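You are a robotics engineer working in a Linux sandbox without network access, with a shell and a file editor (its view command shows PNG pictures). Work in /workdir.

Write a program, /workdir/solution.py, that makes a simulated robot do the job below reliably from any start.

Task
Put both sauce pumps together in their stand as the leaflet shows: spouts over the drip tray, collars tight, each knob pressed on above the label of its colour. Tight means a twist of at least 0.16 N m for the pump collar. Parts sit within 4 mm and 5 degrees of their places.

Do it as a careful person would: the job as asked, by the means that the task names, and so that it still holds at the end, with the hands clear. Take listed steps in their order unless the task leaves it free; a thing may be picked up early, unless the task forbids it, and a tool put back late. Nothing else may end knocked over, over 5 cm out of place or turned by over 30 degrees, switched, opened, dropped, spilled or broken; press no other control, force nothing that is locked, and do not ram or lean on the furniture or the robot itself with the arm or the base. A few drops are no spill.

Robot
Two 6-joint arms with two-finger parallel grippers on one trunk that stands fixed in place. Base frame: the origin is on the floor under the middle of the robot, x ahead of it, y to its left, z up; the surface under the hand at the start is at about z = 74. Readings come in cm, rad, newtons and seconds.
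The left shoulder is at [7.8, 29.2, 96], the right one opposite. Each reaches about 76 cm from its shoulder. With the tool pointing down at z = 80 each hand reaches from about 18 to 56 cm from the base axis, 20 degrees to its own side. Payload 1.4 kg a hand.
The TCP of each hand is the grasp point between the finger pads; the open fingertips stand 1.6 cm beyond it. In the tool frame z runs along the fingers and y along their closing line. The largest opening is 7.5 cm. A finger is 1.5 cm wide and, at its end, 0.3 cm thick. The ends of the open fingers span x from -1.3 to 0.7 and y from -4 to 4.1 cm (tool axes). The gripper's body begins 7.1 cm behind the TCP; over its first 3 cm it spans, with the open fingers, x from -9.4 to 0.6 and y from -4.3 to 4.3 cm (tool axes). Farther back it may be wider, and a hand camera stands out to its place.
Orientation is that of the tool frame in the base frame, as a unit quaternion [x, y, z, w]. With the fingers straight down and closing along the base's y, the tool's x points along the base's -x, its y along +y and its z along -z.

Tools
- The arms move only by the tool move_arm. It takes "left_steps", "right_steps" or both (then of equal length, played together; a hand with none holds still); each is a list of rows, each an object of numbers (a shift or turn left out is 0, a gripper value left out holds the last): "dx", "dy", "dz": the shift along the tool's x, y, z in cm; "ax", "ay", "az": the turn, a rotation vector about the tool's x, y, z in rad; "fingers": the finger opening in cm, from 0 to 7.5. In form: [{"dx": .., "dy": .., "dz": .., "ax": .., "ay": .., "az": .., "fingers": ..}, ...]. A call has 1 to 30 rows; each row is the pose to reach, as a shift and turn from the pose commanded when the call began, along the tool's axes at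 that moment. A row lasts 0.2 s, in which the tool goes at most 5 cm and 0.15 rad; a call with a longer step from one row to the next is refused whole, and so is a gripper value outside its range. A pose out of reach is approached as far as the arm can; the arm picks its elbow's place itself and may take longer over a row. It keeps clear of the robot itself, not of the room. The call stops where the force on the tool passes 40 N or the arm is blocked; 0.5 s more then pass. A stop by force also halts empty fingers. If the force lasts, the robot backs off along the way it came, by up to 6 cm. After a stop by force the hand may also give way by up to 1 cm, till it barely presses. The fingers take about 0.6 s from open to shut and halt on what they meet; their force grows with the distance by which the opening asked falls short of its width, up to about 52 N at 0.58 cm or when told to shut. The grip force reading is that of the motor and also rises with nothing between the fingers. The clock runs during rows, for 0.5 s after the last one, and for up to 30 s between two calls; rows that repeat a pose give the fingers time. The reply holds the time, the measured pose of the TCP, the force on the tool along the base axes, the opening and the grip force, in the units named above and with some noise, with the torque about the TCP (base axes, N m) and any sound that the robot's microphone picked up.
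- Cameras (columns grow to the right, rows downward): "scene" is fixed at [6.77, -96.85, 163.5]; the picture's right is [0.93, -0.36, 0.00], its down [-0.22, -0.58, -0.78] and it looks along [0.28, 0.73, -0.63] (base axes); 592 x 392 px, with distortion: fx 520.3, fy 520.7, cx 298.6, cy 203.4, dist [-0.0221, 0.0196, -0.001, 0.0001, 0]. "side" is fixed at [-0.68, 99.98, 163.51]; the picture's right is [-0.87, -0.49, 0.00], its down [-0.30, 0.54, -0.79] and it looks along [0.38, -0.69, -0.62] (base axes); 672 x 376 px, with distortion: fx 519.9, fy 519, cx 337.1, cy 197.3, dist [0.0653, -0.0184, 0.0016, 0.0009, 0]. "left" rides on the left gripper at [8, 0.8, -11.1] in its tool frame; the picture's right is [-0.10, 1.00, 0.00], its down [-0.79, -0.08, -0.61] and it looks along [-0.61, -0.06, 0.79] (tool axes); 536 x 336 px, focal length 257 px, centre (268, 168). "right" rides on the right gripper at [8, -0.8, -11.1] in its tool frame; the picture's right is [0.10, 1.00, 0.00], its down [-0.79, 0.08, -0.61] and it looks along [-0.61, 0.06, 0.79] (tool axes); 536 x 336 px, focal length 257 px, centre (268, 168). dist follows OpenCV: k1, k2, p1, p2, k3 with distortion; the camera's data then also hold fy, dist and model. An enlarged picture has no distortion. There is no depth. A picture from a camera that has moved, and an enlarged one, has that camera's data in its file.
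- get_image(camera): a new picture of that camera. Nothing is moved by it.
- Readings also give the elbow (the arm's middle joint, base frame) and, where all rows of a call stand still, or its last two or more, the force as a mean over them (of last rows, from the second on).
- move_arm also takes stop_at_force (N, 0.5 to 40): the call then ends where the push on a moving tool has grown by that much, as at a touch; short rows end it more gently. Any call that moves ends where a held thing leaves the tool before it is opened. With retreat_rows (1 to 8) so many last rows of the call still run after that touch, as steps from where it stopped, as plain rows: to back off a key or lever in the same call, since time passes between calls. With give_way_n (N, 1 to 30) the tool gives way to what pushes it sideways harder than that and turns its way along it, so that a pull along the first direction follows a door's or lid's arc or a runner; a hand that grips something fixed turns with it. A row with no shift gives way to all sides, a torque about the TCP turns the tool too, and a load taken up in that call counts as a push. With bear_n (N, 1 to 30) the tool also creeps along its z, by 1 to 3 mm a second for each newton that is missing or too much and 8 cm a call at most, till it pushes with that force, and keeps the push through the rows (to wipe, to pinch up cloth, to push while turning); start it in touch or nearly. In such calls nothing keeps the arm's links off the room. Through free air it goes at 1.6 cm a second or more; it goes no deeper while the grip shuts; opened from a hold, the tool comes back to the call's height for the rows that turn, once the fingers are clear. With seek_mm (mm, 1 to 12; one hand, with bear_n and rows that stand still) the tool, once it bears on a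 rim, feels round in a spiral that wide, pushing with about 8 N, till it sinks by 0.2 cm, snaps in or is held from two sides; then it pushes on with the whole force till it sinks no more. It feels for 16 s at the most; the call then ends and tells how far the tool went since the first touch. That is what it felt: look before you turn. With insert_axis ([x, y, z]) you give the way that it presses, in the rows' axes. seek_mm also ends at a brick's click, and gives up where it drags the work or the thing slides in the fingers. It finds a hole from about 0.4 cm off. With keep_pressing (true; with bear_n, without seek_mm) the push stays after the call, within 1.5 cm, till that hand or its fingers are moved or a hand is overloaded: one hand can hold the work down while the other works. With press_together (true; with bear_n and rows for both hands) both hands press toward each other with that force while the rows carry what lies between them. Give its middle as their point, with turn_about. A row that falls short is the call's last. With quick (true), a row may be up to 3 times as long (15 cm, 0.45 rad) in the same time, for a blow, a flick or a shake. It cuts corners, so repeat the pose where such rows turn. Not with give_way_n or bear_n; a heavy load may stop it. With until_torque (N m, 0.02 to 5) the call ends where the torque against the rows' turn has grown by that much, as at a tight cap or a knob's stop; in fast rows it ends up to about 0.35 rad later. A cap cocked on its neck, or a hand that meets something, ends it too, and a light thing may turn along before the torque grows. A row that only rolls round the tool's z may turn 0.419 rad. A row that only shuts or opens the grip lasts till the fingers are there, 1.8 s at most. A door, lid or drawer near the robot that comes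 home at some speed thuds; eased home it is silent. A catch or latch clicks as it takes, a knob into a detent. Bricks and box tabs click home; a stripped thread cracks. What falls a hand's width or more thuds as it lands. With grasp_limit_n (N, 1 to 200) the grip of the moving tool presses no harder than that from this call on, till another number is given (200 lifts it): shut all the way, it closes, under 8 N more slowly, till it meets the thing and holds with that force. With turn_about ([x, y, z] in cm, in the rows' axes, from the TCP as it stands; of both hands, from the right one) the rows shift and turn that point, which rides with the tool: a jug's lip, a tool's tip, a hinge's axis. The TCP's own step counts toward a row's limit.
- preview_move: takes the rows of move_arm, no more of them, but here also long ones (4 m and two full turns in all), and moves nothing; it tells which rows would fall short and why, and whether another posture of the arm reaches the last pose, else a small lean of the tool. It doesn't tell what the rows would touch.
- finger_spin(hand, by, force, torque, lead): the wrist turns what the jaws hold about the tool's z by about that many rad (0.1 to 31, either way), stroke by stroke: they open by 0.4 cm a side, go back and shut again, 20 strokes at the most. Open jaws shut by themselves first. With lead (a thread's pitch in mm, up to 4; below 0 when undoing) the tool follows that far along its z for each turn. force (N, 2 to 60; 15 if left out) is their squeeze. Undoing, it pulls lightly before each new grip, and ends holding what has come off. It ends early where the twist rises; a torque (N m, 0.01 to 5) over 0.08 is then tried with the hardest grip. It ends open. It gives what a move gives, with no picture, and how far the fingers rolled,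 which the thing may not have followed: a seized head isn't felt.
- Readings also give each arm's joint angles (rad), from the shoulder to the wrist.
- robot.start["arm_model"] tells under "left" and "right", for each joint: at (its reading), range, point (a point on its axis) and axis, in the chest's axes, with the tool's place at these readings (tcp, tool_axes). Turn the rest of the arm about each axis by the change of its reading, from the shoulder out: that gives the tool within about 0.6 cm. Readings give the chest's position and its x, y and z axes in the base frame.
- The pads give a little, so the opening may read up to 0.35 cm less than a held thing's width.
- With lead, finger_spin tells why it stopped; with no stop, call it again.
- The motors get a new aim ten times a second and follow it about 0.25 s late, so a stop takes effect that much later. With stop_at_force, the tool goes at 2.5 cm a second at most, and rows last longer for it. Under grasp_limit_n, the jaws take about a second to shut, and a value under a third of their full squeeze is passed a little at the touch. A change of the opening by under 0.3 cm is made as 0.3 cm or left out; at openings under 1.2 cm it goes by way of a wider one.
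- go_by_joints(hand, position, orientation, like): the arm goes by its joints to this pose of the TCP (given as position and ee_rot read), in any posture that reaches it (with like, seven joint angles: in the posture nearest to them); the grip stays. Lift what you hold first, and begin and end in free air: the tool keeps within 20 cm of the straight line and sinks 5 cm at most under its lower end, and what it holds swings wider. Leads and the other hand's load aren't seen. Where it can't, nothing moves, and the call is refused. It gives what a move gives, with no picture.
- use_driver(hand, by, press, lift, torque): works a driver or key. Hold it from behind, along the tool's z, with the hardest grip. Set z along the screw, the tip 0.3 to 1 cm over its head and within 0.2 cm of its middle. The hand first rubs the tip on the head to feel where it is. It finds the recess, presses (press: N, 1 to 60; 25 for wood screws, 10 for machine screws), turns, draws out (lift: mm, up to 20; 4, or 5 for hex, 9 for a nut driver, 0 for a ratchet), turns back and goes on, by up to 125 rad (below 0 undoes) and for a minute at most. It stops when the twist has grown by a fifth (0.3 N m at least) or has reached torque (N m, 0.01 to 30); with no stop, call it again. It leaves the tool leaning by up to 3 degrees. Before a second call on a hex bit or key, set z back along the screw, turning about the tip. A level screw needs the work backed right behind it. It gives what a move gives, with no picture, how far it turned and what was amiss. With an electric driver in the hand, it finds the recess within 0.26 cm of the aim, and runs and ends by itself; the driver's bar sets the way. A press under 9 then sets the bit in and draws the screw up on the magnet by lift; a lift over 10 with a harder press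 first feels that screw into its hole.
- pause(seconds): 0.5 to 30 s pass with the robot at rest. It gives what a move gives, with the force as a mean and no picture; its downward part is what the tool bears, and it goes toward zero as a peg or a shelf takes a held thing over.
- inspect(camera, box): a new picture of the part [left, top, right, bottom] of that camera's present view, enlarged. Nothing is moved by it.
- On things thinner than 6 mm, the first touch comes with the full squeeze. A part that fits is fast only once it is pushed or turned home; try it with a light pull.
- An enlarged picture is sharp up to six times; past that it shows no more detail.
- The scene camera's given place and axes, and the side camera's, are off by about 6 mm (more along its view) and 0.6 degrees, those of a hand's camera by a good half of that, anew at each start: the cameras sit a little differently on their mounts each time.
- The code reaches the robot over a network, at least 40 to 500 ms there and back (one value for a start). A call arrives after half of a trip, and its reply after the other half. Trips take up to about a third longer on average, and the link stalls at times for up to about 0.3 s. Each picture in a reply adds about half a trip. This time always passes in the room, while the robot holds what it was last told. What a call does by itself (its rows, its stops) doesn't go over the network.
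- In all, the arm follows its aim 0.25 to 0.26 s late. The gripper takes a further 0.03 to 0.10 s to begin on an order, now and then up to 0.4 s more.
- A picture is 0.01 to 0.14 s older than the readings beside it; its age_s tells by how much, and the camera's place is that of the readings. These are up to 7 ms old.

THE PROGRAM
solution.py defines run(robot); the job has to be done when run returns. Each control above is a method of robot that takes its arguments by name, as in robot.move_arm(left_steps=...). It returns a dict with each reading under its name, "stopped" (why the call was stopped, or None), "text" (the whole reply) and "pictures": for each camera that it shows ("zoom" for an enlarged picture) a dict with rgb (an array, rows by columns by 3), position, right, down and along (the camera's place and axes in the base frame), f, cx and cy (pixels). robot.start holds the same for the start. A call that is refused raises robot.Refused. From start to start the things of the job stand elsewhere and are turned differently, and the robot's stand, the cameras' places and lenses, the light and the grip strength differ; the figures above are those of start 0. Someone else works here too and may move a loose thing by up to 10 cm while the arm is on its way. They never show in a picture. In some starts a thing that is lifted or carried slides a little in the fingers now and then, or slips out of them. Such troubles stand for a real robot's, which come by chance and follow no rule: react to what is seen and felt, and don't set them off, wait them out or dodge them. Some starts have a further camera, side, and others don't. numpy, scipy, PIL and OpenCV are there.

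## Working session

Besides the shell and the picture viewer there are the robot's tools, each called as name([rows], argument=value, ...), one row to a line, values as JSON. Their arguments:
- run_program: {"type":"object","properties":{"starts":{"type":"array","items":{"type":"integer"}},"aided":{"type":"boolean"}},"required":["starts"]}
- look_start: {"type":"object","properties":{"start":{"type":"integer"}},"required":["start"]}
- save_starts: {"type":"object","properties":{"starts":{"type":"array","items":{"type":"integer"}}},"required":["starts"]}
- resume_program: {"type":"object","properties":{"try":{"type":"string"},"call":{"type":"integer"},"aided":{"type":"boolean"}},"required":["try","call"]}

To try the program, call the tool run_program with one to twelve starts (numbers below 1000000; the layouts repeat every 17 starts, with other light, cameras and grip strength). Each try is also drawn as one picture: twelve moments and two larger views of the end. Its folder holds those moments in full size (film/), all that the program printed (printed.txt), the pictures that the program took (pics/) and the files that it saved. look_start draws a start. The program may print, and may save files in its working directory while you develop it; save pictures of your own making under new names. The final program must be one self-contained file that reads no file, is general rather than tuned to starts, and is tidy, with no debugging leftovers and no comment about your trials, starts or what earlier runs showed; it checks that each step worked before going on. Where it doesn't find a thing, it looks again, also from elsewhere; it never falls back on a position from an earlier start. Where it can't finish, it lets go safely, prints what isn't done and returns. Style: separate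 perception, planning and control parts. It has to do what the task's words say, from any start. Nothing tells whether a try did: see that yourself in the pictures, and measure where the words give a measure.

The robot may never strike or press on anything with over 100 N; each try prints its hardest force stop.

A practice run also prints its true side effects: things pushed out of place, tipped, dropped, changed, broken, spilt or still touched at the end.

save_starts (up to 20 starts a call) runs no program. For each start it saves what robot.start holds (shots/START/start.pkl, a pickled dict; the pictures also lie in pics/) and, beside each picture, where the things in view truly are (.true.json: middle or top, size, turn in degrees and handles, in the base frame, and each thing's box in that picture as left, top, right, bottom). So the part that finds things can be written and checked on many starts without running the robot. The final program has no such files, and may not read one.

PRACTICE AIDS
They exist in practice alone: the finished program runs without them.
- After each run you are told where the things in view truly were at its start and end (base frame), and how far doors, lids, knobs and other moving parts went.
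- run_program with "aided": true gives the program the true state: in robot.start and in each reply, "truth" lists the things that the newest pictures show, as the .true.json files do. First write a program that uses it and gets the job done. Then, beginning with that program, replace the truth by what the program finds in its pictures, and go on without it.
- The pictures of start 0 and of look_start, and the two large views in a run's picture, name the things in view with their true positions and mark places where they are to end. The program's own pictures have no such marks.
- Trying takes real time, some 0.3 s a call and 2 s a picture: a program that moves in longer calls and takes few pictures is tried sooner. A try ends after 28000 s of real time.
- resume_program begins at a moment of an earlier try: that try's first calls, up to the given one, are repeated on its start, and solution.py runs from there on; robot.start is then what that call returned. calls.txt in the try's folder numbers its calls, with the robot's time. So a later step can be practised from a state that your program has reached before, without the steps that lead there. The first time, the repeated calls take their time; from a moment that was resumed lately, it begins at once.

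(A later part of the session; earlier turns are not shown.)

run_program(starts=[174,175,176,177,178,179,180,181,182,183,184,185])

```text
start 174: the program ran to its end; ended at 1980 s after 1017 calls; force stops 0; side effects: none; picture: runs/058_start174/film.png
truly, at the start (base frame, cm): sauce jar middle [65.5, 18.2, 78.0], turned -6.0 degrees; pump lid middle [63.8, 33.2, 76.8], turned -81.0 degrees; pump barrel middle [44.8, 51.2, 79.0], turned -70.0 degrees; pump plunger middle [45.5, 31.2, 81.1], turned -90.0 degrees; sauce jar middle [61.1, -15.4, 78.0], turned 97.0 degrees; pump lid middle [75.8, -24.8, 76.8], turned -17.0 degrees; pump barrel middle [37.4, 21.6, 79.0], turned -131.0 degrees; pump plunger middle [45.5, 20.2, 81.1], turned -90.0 degrees; drip tray middle [43.0, 0.5, 74.9], turned 96.0 degrees; pump collar middle [36.9, -18.2, 75.4], turned 72.0 degrees; red pump knob middle [55.7, -25.5, 75.5], turned -54.0 degrees; pump collar middle [47.8, -25.3, 75.4], turned -8.0 degrees; yellow pump knob middle [36.1, -25.5, 75.5], turned 85.0 degrees; pizza box right lid wing middle [40.9, 69.7, 74.1], turned to 0.0 degrees (shut 90.0, open 0.0); herb dip pot middle [54.5, 47.5, 75.1], turned -80.0 degrees; pizza box lid flap middle [51.5, 58.9, 74.1], turned to 0.0 degrees (shut 90.0, open 0.0)
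truly, at the end (base frame, cm): sauce jar middle [61.4, 6.8, 78.4], turned -92.0 degrees; pump lid middle [59.5, 6.8, 84.5], turned -90.0 degrees; pump barrel middle [62.6, 6.8, 80.6], turned -108.0 degrees; pump plunger middle [62.7, 6.8, 82.9], turned -106.0 degrees; sauce jar middle [61.5, -3.8, 78.4], turned 88.0 degrees; pump lid middle [59.6, -3.7, 84.5], turned -90.0 degrees; pump barrel middle [62.7, -3.8, 80.6], turned -178.0 degrees; pump plunger middle [62.8, -3.7, 82.9], turned -108.0 degrees; drip tray middle [52.7, 1.5, 75.3], turned 90.0 degrees; pump collar middle [62.6, 6.8, 84.8], turned 114.0 degrees; red pump knob middle [62.7, 6.8, 89.9], turned -3.0 degrees; pump collar middle [62.7, -3.7, 84.8], turned -8.0 degrees; yellow pump knob middle [62.8, -3.7, 89.9], turned 56.0 degrees; herb dip pot middle [54.5, 47.5, 75.1], turned -80.0 degrees; pizza box lid flap middle [51.5, 58.9, 74.1], turned to 0.0 degrees (shut 90.0, open 0.0)
truly, parts that move: pizza box right lid wing turns from 90 (shut) to 0 (open) degrees: 0 at the start, 0 to 0 on the way, 0 at the end; pizza box lid flap turns from 90 (shut) to 0 (open) degrees: 0 at the start, 0 to 0 on the way, 0 at the end
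Both pumps are put together.

start 175: the program ran to its end; ended at 1654 s after 849 calls; force stops 0; side effects: none; picture: runs/058_start175/film.png
truly, at the start (base frame, cm): sauce jar middle [62.3, 16.5, 78.0], turned 85.0 degrees; pump lid middle [54.0, 33.1, 76.8], turned -32.0 degrees; pump barrel middle [32.1, 27.3, 79.0], turned 165.0 degrees; pump plunger middle [40.5, 31.2, 81.1], turned -90.0 degrees; sauce jar middle [54.1, -19.2, 78.0], turned -94.0 degrees; pump lid middle [62.1, -32.3, 76.8], turned -91.0 degrees; pump barrel middle [34.0, 33.0, 79.0], turned 175.0 degrees; pump plunger middle [40.5, 20.2, 81.1], turned -90.0 degrees; drip tray middle [40.7, -11.5, 74.9], turned -75.0 degrees; pump collar middle [44.5, -30.6, 75.4], turned 33.0 degrees; red pump knob middle [31.9, -31.1, 75.5], turned -86.0 degrees; pump collar middle [31.3, -16.5, 75.4], turned -6.0 degrees; yellow pump knob middle [33.1, 7.6, 75.5], turned 88.0 degrees; herb dip pot middle [49.5, 47.5, 75.1], turned -80.0 degrees; chilli dip pot middle [60.5, 47.5, 75.1], turned -105.0 degrees; pizza box lid flap middle [46.5, 58.9, 74.1], turned to 0.0 degrees (shut 90.0, open 0.0)
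truly, at the end (base frame, cm): sauce jar middle [56.5, 6.8, 78.4], turned 88.0 degrees; pump lid middle [54.6, 6.9, 84.5], turned -90.0 degrees; pump barrel middle [57.7, -3.9, 80.6], turned 100.0 degrees; pump plunger middle [57.6, 7.0, 82.9], turned -111.0 degrees; sauce jar middle [56.3, -4.0, 78.4], turned -90.0 degrees; pump lid middle [54.6, -3.8, 84.5], turned -90.0 degrees; pump barrel middle [57.6, 7.0, 80.6], turned -165.0 degrees; pump plunger middle [57.7, -3.9, 82.9], turned -121.0 degrees; drip tray middle [47.6, 1.5, 75.3], turned -90.0 degrees; pump collar middle [57.7, -3.8, 84.8], turned 32.0 degrees; red pump knob middle [57.6, 7.0, 89.9], turned -106.0 degrees; pump collar middle [57.6, 6.9, 84.8], turned 34.0 degrees; yellow pump knob middle [57.7, -3.9, 89.9], turned 58.0 degrees; herb dip pot middle [49.5, 47.5, 75.1], turned -80.0 degrees; pizza box lid flap middle [46.5, 58.9, 74.1], turned to 0.0 degrees (shut 90.0, open 0.0); chilli dip pot middle [60.5, 47.5, 75.1], turned -105.0 degrees
truly, parts that move: pizza box lid flap turns from 90 (shut) to 0 (open) degrees: 0 at the start, 0 to 0 on the way, 0 at the end
Both pumps are put together.

start 176: the program ran to its end; ended at 2069 s after 1040 calls; force stops 0; side effects: none; picture: runs/058_start176/film.png
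truly, at the start (base frame, cm): sauce jar middle [63.0, 6.9, 78.0], turned -59.0 degrees; pump lid middle [59.4, 22.0, 76.8], turned 89.0 degrees; pump barrel middle [46.9, -7.7, 79.0], turned 0.0 degrees; pump plunger middle [45.5, 16.2, 81.1], turned -90.0 degrees; sauce jar middle [62.1, -32.7, 78.0], turned -12.0 degrees; pump lid middle [79.6, -46.9, 76.8], turned 44.0 degrees; pump barrel middle [45.5, 31.2, 79.0], turned -56.0 degrees; pump plunger middle [45.5, 5.2, 81.1], turned -90.0 degrees; drip tray middle [38.8, -12.1, 74.9], turned -102.0 degrees; pump collar middle [49.0, -44.7, 75.4], turned -27.0 degrees; red pump knob middle [47.4, -34.3, 75.5], turned 99.0 degrees; pump collar middle [37.2, -36.2, 75.4], turned 68.0 degrees; yellow pump knob middle [48.1, -26.8, 75.5], turned 162.0 degrees; pizza box right lid wing middle [40.9, 54.7, 74.1], turned to 0.0 degrees (shut 90.0, open 0.0); pizza box lid flap middle [51.5, 43.9, 74.1], turned to 0.0 degrees (shut 90.0, open 0.0); pizza box right back ear middle [40.0, 66.6, 74.1], turned to 0.0 degrees (shut 90.0, open 0.0)
truly, at the end (base frame, cm): sauce jar middle [61.4, -8.2, 78.4], turned -92.0 degrees; pump lid middle [59.6, -8.2, 84.5], turned -89.0 degrees; pump plunger middle [62.6, -8.2, 82.9], turned -122.0 degrees; sauce jar middle [61.4, -18.7, 78.4], turned 88.0 degrees; pump lid middle [59.5, -18.7, 84.5], turned -90.0 degrees; pump barrel middle [62.6, -8.3, 80.6], turned -113.0 degrees; pump plunger middle [62.5, -18.7, 82.9], turned -120.0 degrees; drip tray middle [52.6, -13.4, 75.3], turned -90.0 degrees; pump collar middle [62.6, -18.7, 84.8], turned 5.0 degrees; red pump knob middle [62.6, -8.2, 89.9], turned 126.0 degrees; pump collar middle [62.6, -8.2, 84.8], turned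 148.0 degrees; yellow pump knob middle [62.5, -18.7, 89.9], turned 143.0 degrees; pizza box right lid wing middle [40.9, 54.7, 74.1], turned to 0.0 degrees (shut 90.0, open 0.0); herb dip pot middle [54.5, 32.5, 75.1], turned -80.0 degrees; pizza box lid flap middle [51.5, 43.9, 74.1], turned to 0.0 degrees (shut 90.0, open 0.0); pizza box lid middle [51.5, 55.0, 74.1], turned to 0.0 degrees (shut 90.0, open 0.0)
truly, parts that move: pizza box right lid wing turns from 90 (shut) to 0 (open) degrees: 0 at the start, 0 to 0 on the way, 0 at the end; pizza box lid flap turns from 90 (shut) to 0 (open) degrees: 0 at the start, 0 to 0 on the way, 0 at the end; pizza box right back ear turns from 90 (shut) to 0 (open) degrees: 0 at the start, 0 to 0 on the way, 0 at the end; pizza box lid turns from 90 (shut) to 0 (open) degrees: 0 at the start, 0 to 0 on the way, 0 at the end
Both pumps are put together.

start 177: the program ran to its end; ended at 1771 s after 978 calls; force stops 0; side effects: none; picture: runs/058_start177/film.png
truly, at the start (base frame, cm): sauce jar middle [61.5, 20.7, 78.0], turned 69.0 degrees; pump lid middle [70.9, 36.5, 76.8], turned 87.0 degrees; pump barrel middle [52.1, 37.3, 79.0], turned -26.0 degrees; pump plunger middle [45.5, 31.2, 81.1], turned -90.0 degrees; sauce jar middle [59.6, -17.1, 78.0], turned 164.0 degrees; pump lid middle [59.8, -32.4, 76.8], turned -105.0 degrees; pump barrel middle [52.7, 30.7, 79.0], turned 172.0 degrees; pump plunger middle [45.5, 20.2, 81.1], turned -90.0 degrees; drip tray middle [39.7, 3.5, 74.9], turned -82.0 degrees; pump collar middle [49.0, -19.9, 75.4], turned -129.0 degrees; red pump knob middle [38.6, -36.3, 75.5], turned -161.0 degrees; pump collar middle [37.9, -17.8, 75.4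], turned 7.0 degrees; yellow pump knob middle [45.4, -28.6, 75.5], turned -73.0 degrees; pizza box right lid wing middle [40.9, 69.7, 74.1], turned to 0.0 degrees (shut 90.0, open 0.0); herb dip pot middle [54.5, 47.5, 75.1], turned -80.0 degrees; pizza box lid flap middle [51.5, 58.9, 74.1], turned to 0.0 degrees (shut 90.0, open 0.0)
truly, at the end (base frame, cm): sauce jar middle [61.4, 6.8, 78.4], turned 88.0 degrees; pump lid middle [59.6, 6.8, 84.5], turned -90.0 degrees; pump barrel middle [62.7, 6.7, 80.6], turned -20.0 degrees; pump plunger middle [62.6, 6.7, 82.9], turned -108.0 degrees; sauce jar middle [61.5, -3.8, 78.4], turned 88.0 degrees; pump lid middle [59.6, -3.8, 84.5], turned -90.0 degrees; pump barrel middle [62.7, -3.8, 80.6], turned -114.0 degrees; pump plunger middle [62.6, -3.8, 82.9], turned -120.0 degrees; drip tray middle [52.5, 1.6, 75.3], turned -90.0 degrees; pump collar middle [62.6, -3.8, 84.8], turned -119.0 degrees; red pump knob middle [62.6, 6.7, 89.9], turned -90.0 degrees; pump collar middle [62.7, 6.8, 84.8], turned 47.0 degrees; yellow pump knob middle [62.6, -3.8, 89.9], turned -54.0 degrees; herb dip pot middle [54.5, 47.5, 75.1], turned -80.0 degrees; pizza box lid flap middle [51.5, 58.9, 74.1], turned to 0.0 degrees (shut 90.0, open 0.0)
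truly, parts that move: pizza box right lid wing turns from 90 (shut) to 0 (open) degrees: 0 at the start, 0 to 0 on the way, 0 at the end; pizza box lid flap turns from 90 (shut) to 0 (open) degrees: 0 at the start, 0 to 0 on the way, 0 at the end
Both pumps are put together.

start 178: the program ran to its end; ended at 1569 s after 872 calls; force stops 0; side effects: none; picture: runs/058_start178/film.png
truly, at the start (base frame, cm): sauce jar middle [55.2, 19.0, 78.0], turned 162.0 degrees; pump lid middle [55.9, 33.8, 76.8], turned -85.0 degrees; pump barrel middle [40.6, 48.2, 79.0], turned 7.0 degrees; pump plunger middle [40.5, 31.2, 81.1], turned -90.0 degrees; sauce jar middle [60.1, -16.7, 78.0], turned 40.0 degrees; pump lid middle [55.3, -31.3, 76.8], turned -87.0 degrees; pump barrel middle [31.1, 21.8, 79.0], turned 127.0 degrees; pump plunger middle [40.5, 20.2, 81.1], turned -90.0 degrees; drip tray middle [35.0, -12.3, 74.9], turned -91.0 degrees; pump collar middle [47.1, -14.0, 75.4], turned 54.0 degrees; red pump knob middle [40.5, -35.2, 75.5], turned 90.0 degrees; pump collar middle [33.4, -36.2, 75.4], turned 9.0 degrees; yellow pump knob middle [43.1, -21.9, 75.5], turned 91.0 degrees; herb dip pot middle [49.5, 47.5, 75.1], turned -80.0 degrees
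truly, at the end (base frame, cm): sauce jar middle [56.5, 6.8, 78.4], turned 88.0 degrees; pump lid middle [54.6, 6.8, 84.5], turned -90.0 degrees; pump barrel middle [57.6, 6.9, 80.6], turned -49.0 degrees; pump plunger middle [57.6, 6.8, 82.9], turned -107.0 degrees; sauce jar middle [56.5, -3.8, 78.4], turned 88.0 degrees; pump lid middle [54.6, -3.9, 84.5], turned -90.0 degrees; pump barrel middle [57.6, -3.9, 80.6], turned 84.0 degrees; pump plunger middle [57.6, -4.0, 82.9], turned -110.0 degrees; drip tray middle [47.6, 1.7, 75.3], turned -90.0 degrees; pump collar middle [57.6, 6.8, 84.8], turned 73.0 degrees; red pump knob middle [57.6, 6.8, 89.9], turned 179.0 degrees; pump collar middle [57.6, -3.9, 84.8], turned -22.0 degrees; yellow pump knob middle [57.6, -4.0, 89.9], turned 110.0 degrees; herb dip pot middle [49.5, 47.5, 75.1], turned -80.0 degrees; pizza box lid flap middle [46.5, 58.9, 74.1], turned to 0.0 degrees (shut 90.0, open 0.0); chilli dip pot middle [60.5, 47.5, 75.1], turned -105.0 degrees
truly, parts that move: pizza box lid flap turns from 90 (shut) to 0 (open) degrees: 0 at the start, 0 to 0 on the way, 0 at the end; pizza box right lid wing turns from 90 (shut) to 0 (open) degrees: 0 at the start, 0 to 0 on the way, 0 at the end
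Both pumps are put together.

start 179: the program ran to its end; ended at 1942 s after 905 calls; force stops 0; side effects: none; picture: runs/058_start179/film.png
truly, at the start (base frame, cm): sauce jar middle [51.8, 19.5, 78.0], turned 86.0 degrees; pump lid middle [54.4, 35.3, 76.8], turned -72.0 degrees; pump barrel middle [32.0, 47.0, 79.0], turned 94.0 degrees; pump plunger middle [40.5, 31.2, 81.1], turned -90.0 degrees; sauce jar middle [58.4, -16.5, 78.0], turned -93.0 degrees; pump lid middle [62.8, -29.8, 76.8], turned -90.0 degrees; pump barrel middle [75.3, 34.2, 79.0], turned 15.0 degrees; pump plunger middle [40.5, 20.2, 81.1], turned -90.0 degrees; drip tray middle [35.8, 3.4, 74.9], turned 86.0 degrees; pump collar middle [44.6, -17.0, 75.4], turned 81.0 degrees; red pump knob middle [39.9, -24.0, 75.5], turned -111.0 degrees; pump collar middle [47.2, -29.1, 75.4], turned -55.0 degrees; yellow pump knob middle [33.8, -11.6, 75.5], turned 170.0 degrees; pizza box right lid wing middle [35.9, 69.7, 74.1], turned to 0.0 degrees (shut 90.0, open 0.0); pizza box lid flap middle [46.5, 58.9, 74.1], turned to 0.0 degrees (shut 90.0, open 0.0); herb dip pot middle [49.5, 47.5, 75.1], turned -80.0 degrees
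truly, at the end (base frame, cm): sauce jar middle [56.4, 6.8, 78.4], turned 88.0 degrees; pump lid middle [54.5, 6.8, 84.5], turned -90.0 degrees; pump barrel middle [57.6, 6.8, 80.6], turned 12.0 degrees; pump plunger middle [57.5, 6.8, 82.9], turned -109.0 degrees; sauce jar middle [56.5, -3.7, 78.4], turned -91.0 degrees; pump lid middle [54.5, -3.8, 84.5], turned -90.0 degrees; pump barrel middle [57.6, -3.8, 80.6], turned 3.0 degrees; pump plunger middle [57.5, -3.8, 82.9], turned -116.0 degrees; drip tray middle [47.6, 1.5, 75.3], turned 90.0 degrees; pump collar middle [57.6, 6.8, 84.8], turned 112.0 degrees; red pump knob middle [57.5, 6.8, 89.9], turned -122.0 degrees; pump collar middle [57.6, -3.8, 84.8], turned -14.0 degrees; yellow pump knob middle [57.5, -3.8, 89.9], turned 121.0 degrees; herb dip pot middle [49.5, 47.5, 75.1], turned -80.0 degrees; pizza box lid flap middle [46.5, 58.9, 74.1], turned to 0.0 degrees (shut 90.0, open 0.0); chilli dip pot middle [60.5, 47.5, 75.1], turned -105.0 degrees
truly, parts that move: pizza box right lid wing turns from 90 (shut) to 0 (open) degrees: 0 at the start, 0 to 0 on the way, 0 at the end; pizza box lid flap turns from 90 (shut) to 0 (open) degrees: 0 at the start, 0 to 0 on the way, 0 at the end
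Both pumps are put together.

start 180: the program ran to its end; ended at 1974 s after 1041 calls; force stops 0; side effects: none; picture: runs/058_start180/film.png
truly, at the start (base frame, cm): sauce jar middle [56.2, 23.2, 78.0], turned 171.0 degrees; pump lid middle [79.3, 39.1, 76.8], turned 80.0 degrees; pump barrel middle [38.5, 20.8, 79.0], turned 112.0 degrees; pump plunger middle [45.5, 36.2, 81.1], turned -90.0 degrees; sauce jar middle [63.3, -11.3, 78.0], turned -179.0 degrees; pump lid middle [69.4, -30.6, 76.8], turned 32.0 degrees; pump barrel middle [38.7, 48.9, 79.0], turned 119.0 degrees; pump plunger middle [45.5, 25.2, 81.1], turned -90.0 degrees; drip tray middle [41.4, 5.2, 74.9], turned -86.0 degrees; pump collar middle [48.6, -9.8, 75.4], turned 59.0 degrees; red pump knob middle [35.7, -9.1, 75.5], turned 157.0 degrees; pump collar middle [46.6, -18.8, 75.4], turned 103.0 degrees; yellow pump knob middle [36.9, -20.0, 75.5], turned -6.0 degrees; herb dip pot middle [54.5, 52.5, 75.1], turned -80.0 degrees
truly, at the end (base frame, cm): sauce jar middle [61.4, 11.8, 78.4], turned 88.0 degrees; pump lid middle [59.5, 11.8, 84.5], turned -90.0 degrees; pump barrel middle [62.6, 1.1, 80.6], turned 83.0 degrees; pump plunger middle [62.6, 11.9, 82.9], turned -121.0 degrees; sauce jar middle [61.4, 1.2, 78.4], turned -92.0 degrees; pump lid middle [59.5, 1.1, 84.5], turned -90.0 degrees; pump barrel middle [62.5, 11.9, 80.6], turned 73.0 degrees; pump plunger middle [62.6, 1.1, 82.9], turned -112.0 degrees; drip tray middle [52.4, 6.4, 75.3], turned -90.0 degrees; pump collar middle [62.6, 11.9, 84.8], turned 110.0 degrees; red pump knob middle [62.6, 11.9, 89.9], turned -173.0 degrees; pump collar middle [62.6, 1.1, 84.8], turned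 115.0 degrees; yellow pump knob middle [62.6, 1.1, 89.9], turned -64.0 degrees; herb dip pot middle [54.5, 52.5, 75.1], turned -80.0 degrees
truly, parts that move: pizza box lid flap turns from 90 (shut) to 0 (open) degrees: 0 at the start, 0 to 0 on the way, 0 at the end; pizza box right lid wing turns from 90 (shut) to 0 (open) degrees: 0 at the start, 0 to 0 on the way, 0 at the end
Both pumps are put together.

start 181: the program ran to its end; ended at 1944 s after 1051 calls; force stops 0; side effects: none; picture: runs/058_start181/film.png
truly, at the start (base frame, cm): sauce jar middle [63.9, 9.0, 78.0], turned 80.0 degrees; pump lid middle [59.0, 20.7, 76.8], turned -90.0 degrees; pump barrel middle [51.9, 8.1, 79.0], turned -91.0 degrees; pump plunger middle [45.5, 21.2, 81.1], turned -90.0 degrees; sauce jar middle [63.4, -27.3, 78.0], turned 47.0 degrees; pump lid middle [57.0, -45.5, 76.8], turned 53.0 degrees; pump barrel middle [37.7, 21.8, 79.0], turned 63.0 degrees; pump plunger middle [45.5, 10.2, 81.1], turned -90.0 degrees; drip tray middle [36.7, -13.4, 74.9], turned 94.0 degrees; pump collar middle [33.1, -30.7, 75.4], turned 116.0 degrees; red pump knob middle [47.8, -30.3, 75.5], turned -119.0 degrees; pump collar middle [43.4, -40.7, 75.4], turned 128.0 degrees; yellow pump knob middle [45.6, -11.3, 75.5], turned 71.0 degrees; herb dip pot middle [54.5, 37.5, 75.1], turned -80.0 degrees
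truly, at the end (base frame, cm): sauce jar middle [61.5, -3.2, 78.4], turned 88.0 degrees; pump lid middle [59.6, -3.3, 84.5], turned -90.0 degrees; pump barrel middle [62.6, -13.7, 80.6], turned -145.0 degrees; pump plunger middle [62.6, -3.3, 82.9], turned -104.0 degrees; sauce jar middle [61.5, -13.8, 78.4], turned 88.0 degrees; pump lid middle [59.5, -13.7, 84.5], turned -90.0 degrees; pump barrel middle [62.7, -3.3, 80.6], turned 22.0 degrees; pump plunger middle [62.5, -13.7, 82.9], turned -121.0 degrees; drip tray middle [52.7, -8.4, 75.3], turned 90.0 degrees; pump collar middle [62.7, -3.3, 84.8], turned 75.0 degrees; red pump knob middle [62.7, -3.3, 89.9], turned -89.0 degrees; pump collar middle [62.6, -13.7, 84.8], turned 168.0 degrees; yellow pump knob middle [62.5, -13.7, 89.9], turned 52.0 degrees; herb dip pot middle [54.5, 37.5, 75.1], turned -80.0 degrees; pizza box lid flap middle [51.5, 48.9, 74.1], turned to 0.0 degrees (shut 90.0, open 0.0); pizza box right lid wing middle [40.9, 59.7, 74.1], turned to 0.0 degrees (shut 90.0, open 0.0)
truly, parts that move: pizza box lid flap turns from 90 (shut) to 0 (open) degrees: 0 at the start, 0 to 0 on the way, 0 at the end; pizza box right lid wing turns from 90 (shut) to 0 (open) degrees: 0 at the start, 0 to 0 on the way, 0 at the end
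Setback: the tray is not where it was.
Both pumps are put together.

start 182: the program ran to its end; ended at 1729 s after 942 calls; force stops 0; side effects: none; picture: runs/058_start182/film.png
truly, at the start (base frame, cm): sauce jar middle [67.3, 12.8, 78.0], turned -106.0 degrees; pump lid middle [67.4, 29.0, 76.8], turned -71.0 degrees; pump barrel middle [54.0, 12.9, 79.0], turned -15.0 degrees; pump plunger middle [45.5, 26.2, 81.1], turned -90.0 degrees; sauce jar middle [68.6, -22.3, 78.0], turned 178.0 degrees; pump lid middle [61.9, -36.0, 76.8], turned -94.0 degrees; pump barrel middle [37.9, 23.0, 79.0], turned 103.0 degrees; pump plunger middle [45.5, 15.2, 81.1], turned -90.0 degrees; drip tray middle [41.1, -10.9, 74.9], turned 89.0 degrees; pump collar middle [56.3, -24.0, 75.4], turned -158.0 degrees; red pump knob middle [36.2, -34.8, 75.5], turned 135.0 degrees; pump collar middle [46.0, -26.8, 75.4], turned 23.0 degrees; yellow pump knob middle [47.3, -35.8, 75.5], turned -103.0 degrees; herb dip pot middle [54.5, 42.5, 75.1], turned -80.0 degrees
truly, at the end (base frame, cm): sauce jar middle [61.5, 1.8, 78.4], turned -92.0 degrees; pump lid middle [59.6, 1.8, 84.5], turned -90.0 degrees; pump barrel middle [62.6, -8.9, 80.6], turned -44.0 degrees; pump plunger middle [62.6, 1.8, 82.9], turned -109.0 degrees; sauce jar middle [61.5, -8.8, 78.4], turned -92.0 degrees; pump lid middle [59.6, -8.9, 84.5], turned -90.0 degrees; pump barrel middle [62.6, 1.8, 80.6], turned 155.0 degrees; pump plunger middle [62.5, -8.9, 82.9], turned -125.0 degrees; drip tray middle [52.5, -3.4, 75.3], turned 90.0 degrees; pump collar middle [62.7, 1.8, 84.8], turned -135.0 degrees; red pump knob middle [62.6, 1.8, 89.9], turned -126.0 degrees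; pump collar middle [62.6, -8.9, 84.8], turned 38.0 degrees; yellow pump knob middle [62.5, -8.9, 89.9], turned -73.0 degrees; herb dip pot middle [54.5, 42.5, 75.1], turned -80.0 degrees; pizza box lid flap middle [51.5, 53.9, 74.1], turned to 0.0 degrees (shut 90.0, open 0.0); pizza box right lid wing middle [40.9, 64.7, 74.1], turned to 0.0 degrees (shut 90.0, open 0.0)
truly, parts that move: pizza box lid flap turns from 90 (shut) to 0 (open) degrees: 0 at the start, 0 to 0 on the way, 0 at the end; pizza box right lid wing turns from 90 (shut) to 0 (open) degrees: 0 at the start, 0 to 0 on the way, 0 at the end
Both pumps are put together.

start 183: the program ran to its end; ended at 2260 s after 984 calls; force stops 0; side effects: none; picture: runs/058_start183/film.png
truly, at the start (base frame, cm): sauce jar middle [50.5, 28.2, 78.0], turned 3.0 degrees; pump lid middle [67.2, 34.3, 76.8], turned 19.0 degrees; pump barrel middle [36.6, 41.3, 79.0], turned 23.0 degrees; pump plunger middle [40.5, 36.2, 81.1], turned -90.0 degrees; sauce jar middle [58.3, -11.9, 78.0], turned -177.0 degrees; pump lid middle [57.7, -27.6, 76.8], turned -87.0 degrees; pump barrel middle [32.2, 20.9, 79.0], turned -38.0 degrees; pump plunger middle [40.5, 25.2, 81.1], turned -90.0 degrees; drip tray middle [37.2, 2.7, 74.9], turned 77.0 degrees; pump collar middle [35.9, -16.6, 75.4], turned 124.0 degrees; red pump knob middle [44.5, -20.6, 75.5], turned 88.0 degrees; pump collar middle [65.9, -2.1, 75.4], turned 90.0 degrees; yellow pump knob middle [31.1, -28.4, 75.5], turned 116.0 degrees; herb dip pot middle [49.5, 52.5, 75.1], turned -80.0 degrees; pizza box right lid wing middle [35.9, 74.7, 74.1], turned to 0.0 degrees (shut 90.0, open 0.0); pizza box lid flap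 middle [46.5, 63.9, 74.1], turned to 0.0 degrees (shut 90.0, open 0.0)
truly, at the end (base frame, cm): sauce jar middle [56.4, 11.8, 78.4], turned -92.0 degrees; pump lid middle [54.7, 11.7, 84.5], turned -91.0 degrees; pump barrel middle [57.8, 11.7, 80.6], turned -19.0 degrees; pump plunger middle [57.9, 11.6, 82.9], turned -119.0 degrees; sauce jar middle [56.4, 1.1, 78.4], turned -92.0 degrees; pump lid middle [54.5, 1.1, 84.5], turned -90.0 degrees; pump barrel middle [57.6, 1.1, 80.6], turned 4.0 degrees; pump plunger middle [57.5, 1.0, 82.9], turned -95.0 degrees; drip tray middle [47.4, 6.6, 75.3], turned 90.0 degrees; pump collar middle [57.6, 1.1, 84.8], turned 175.0 degrees; red pump knob middle [57.8, 11.6, 89.9], turned 119.0 degrees; pump collar middle [57.8, 11.7, 84.8], turned 103.0 degrees; yellow pump knob middle [57.5, 1.0, 89.9], turned 76.0 degrees; herb dip pot middle [49.5, 52.5, 75.1], turned -80.0 degrees; pizza box lid flap middle [46.5, 63.9, 74.1], turned to 0.0 degrees (shut 90.0, open 0.0)
truly, parts that move: pizza box right lid wing turns from 90 (shut) to 0 (open) degrees: 0 at the start, 0 to 0 on the way, 0 at the end; pizza box lid flap turns from 90 (shut) to 0 (open) degrees: 0 at the start, 0 to 0 on the way, 0 at the end
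Both pumps are put together.

start 184: the program ran to its end; ended at 2180 s after 973 calls; force stops 0; side effects: none; picture: runs/058_start184/film.png
truly, at the start (base frame, cm): sauce jar middle [60.9, 10.0, 78.0], turned -9.0 degrees; pump lid middle [64.7, 22.9, 76.8], turned -91.0 degrees; pump barrel middle [52.9, 24.7, 79.0], turned -43.0 degrees; pump plunger middle [45.5, 21.2, 81.1], turned -90.0 degrees; sauce jar middle [60.7, -25.7, 78.0], turned -87.0 degrees; pump lid middle [66.7, -42.7, 76.8], turned 3.0 degrees; pump barrel middle [51.2, 10.2, 79.0], turned 37.0 degrees; pump plunger middle [45.5, 10.2, 81.1], turned -90.0 degrees; drip tray middle [37.2, -5.6, 74.9], turned 71.0 degrees; pump collar middle [40.2, -20.4, 75.4], turned 24.0 degrees; red pump knob middle [47.8, -19.1, 75.5], turned 29.0 degrees; pump collar middle [46.0, -31.5, 75.4], turned -143.0 degrees; yellow pump knob middle [56.0, -41.7, 75.5], turned -106.0 degrees; pizza box right lid wing middle [40.9, 59.7, 74.1], turned to 0.0 degrees (shut 90.0, open 0.0); pizza box lid flap middle [51.5, 48.9, 74.1], turned to 0.0 degrees (shut 90.0, open 0.0); herb dip pot middle [54.5, 37.5, 75.1], turned -80.0 degrees
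truly, at the end (base frame, cm): sauce jar middle [61.5, -3.2, 78.4], turned -92.0 degrees; pump lid middle [59.6, -3.2, 84.5], turned -90.0 degrees; pump barrel middle [62.7, -3.3, 80.6], turned -17.0 degrees; pump plunger middle [62.6, -3.3, 82.9], turned -114.0 degrees; sauce jar middle [61.4, -13.7, 78.4], turned -91.0 degrees; pump lid middle [59.6, -13.7, 84.5], turned -90.0 degrees; pump barrel middle [62.6, -13.7, 80.6], turned -37.0 degrees; pump plunger middle [62.6, -13.7, 82.9], turned -122.0 degrees; drip tray middle [52.6, -8.4, 75.3], turned 90.0 degrees; pump collar middle [62.7, -3.2, 84.8], turned 33.0 degrees; red pump knob middle [62.6, -3.3, 89.9], turned 48.0 degrees; pump collar middle [62.7, -13.7, 84.8], turned -124.0 degrees; yellow pump knob middle [62.6, -13.7, 89.9], turned -77.0 degrees; herb dip pot middle [54.5, 37.5, 75.1], turned -80.0 degrees; pizza box lid flap middle [51.5, 48.9, 74.1], turned to 0.0 degrees (shut 90.0, open 0.0); pizza box right lid wing middle [40.9, 59.7, 74.1], turned to 0.0 degrees (shut 90.0, open 0.0)
truly, parts that move: pizza box right lid wing turns from 90 (shut) to 0 (open) degrees: 0 at the start, 0 to 0 on the way, 0 at the end; pizza box lid flap turns from 90 (shut) to 0 (open) degrees: 0 at the start, 0 to 0 on the way, 0 at the end
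Both pumps are put together.

start 185: the program ran to its end; ended at 2187 s after 1034 calls; force stops 0; side effects: none; picture: runs/058_start185/film.png
truly, at the start (base frame, cm): sauce jar middle [37.1, 22.9, 78.0], turned 90.0 degrees; pump lid middle [67.4, 34.5, 76.8], turned -168.0 degrees; pump barrel middle [57.6, 29.8, 79.0], turned -15.0 degrees; pump plunger middle [45.5, 36.2, 81.1], turned -90.0 degrees; sauce jar middle [65.5, -10.5, 78.0], turned -64.0 degrees; pump lid middle [68.3, -27.9, 76.8], turned 44.0 degrees; pump barrel middle [54.9, 22.7, 79.0], turned -7.0 degrees; pump plunger middle [45.5, 25.2, 81.1], turned -90.0 degrees; drip tray middle [40.3, -1.5, 74.9], turned -121.0 degrees; pump collar middle [47.3, -17.5, 75.4], turned 50.0 degrees; red pump knob middle [37.8, -25.1, 75.5], turned -157.0 degrees; pump collar middle [50.0, -28.9, 75.4], turned 101.0 degrees; yellow pump knob middle [38.2, -34.1, 75.5], turned 18.0 degrees; herb dip pot middle [54.5, 52.5, 75.1], turned -80.0 degrees; pizza box right lid wing middle [40.9, 74.7, 74.1], turned to 0.0 degrees (shut 90.0, open 0.0); pizza box lid flap middle [51.5, 63.9, 74.1], turned to 0.0 degrees (shut 90.0, open 0.0)
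truly, at the end (base frame, cm): sauce jar middle [61.4, 11.8, 78.4], turned 89.0 degrees; pump lid middle [59.5, 11.7, 84.5], turned -90.0 degrees; pump barrel middle [62.5, 11.7, 80.6], turned -33.0 degrees; pump plunger middle [62.5, 11.7, 82.9], turned -120.0 degrees; sauce jar middle [61.5, 1.2, 78.4], turned -92.0 degrees; pump lid middle [59.7, 1.2, 84.5], turned -90.0 degrees; pump barrel middle [62.8, 1.3, 80.6], turned -55.0 degrees; pump plunger middle [62.8, 1.3, 82.9], turned -99.0 degrees; drip tray middle [52.7, 6.5, 75.3], turned -90.0 degrees; pump collar middle [62.6, 11.7, 84.8], turned 81.0 degrees; red pump knob middle [62.5, 11.7, 89.9], turned -120.0 degrees; pump collar middle [62.8, 1.2, 84.8], turned 122.0 degrees; yellow pump knob middle [62.8, 1.3, 89.9], turned 6.0 degrees; herb dip pot middle [54.5, 52.5, 75.1], turned -80.0 degrees
truly, parts that move: pizza box right lid wing turns from 90 (shut) to 0 (open) degrees: 0 at the start, 0 to 0 on the way, 0 at the end; pizza box lid flap turns from 90 (shut) to 0 (open) degrees: 0 at the start, 0 to 0 on the way, 0 at the end
Both pumps are put together.
```

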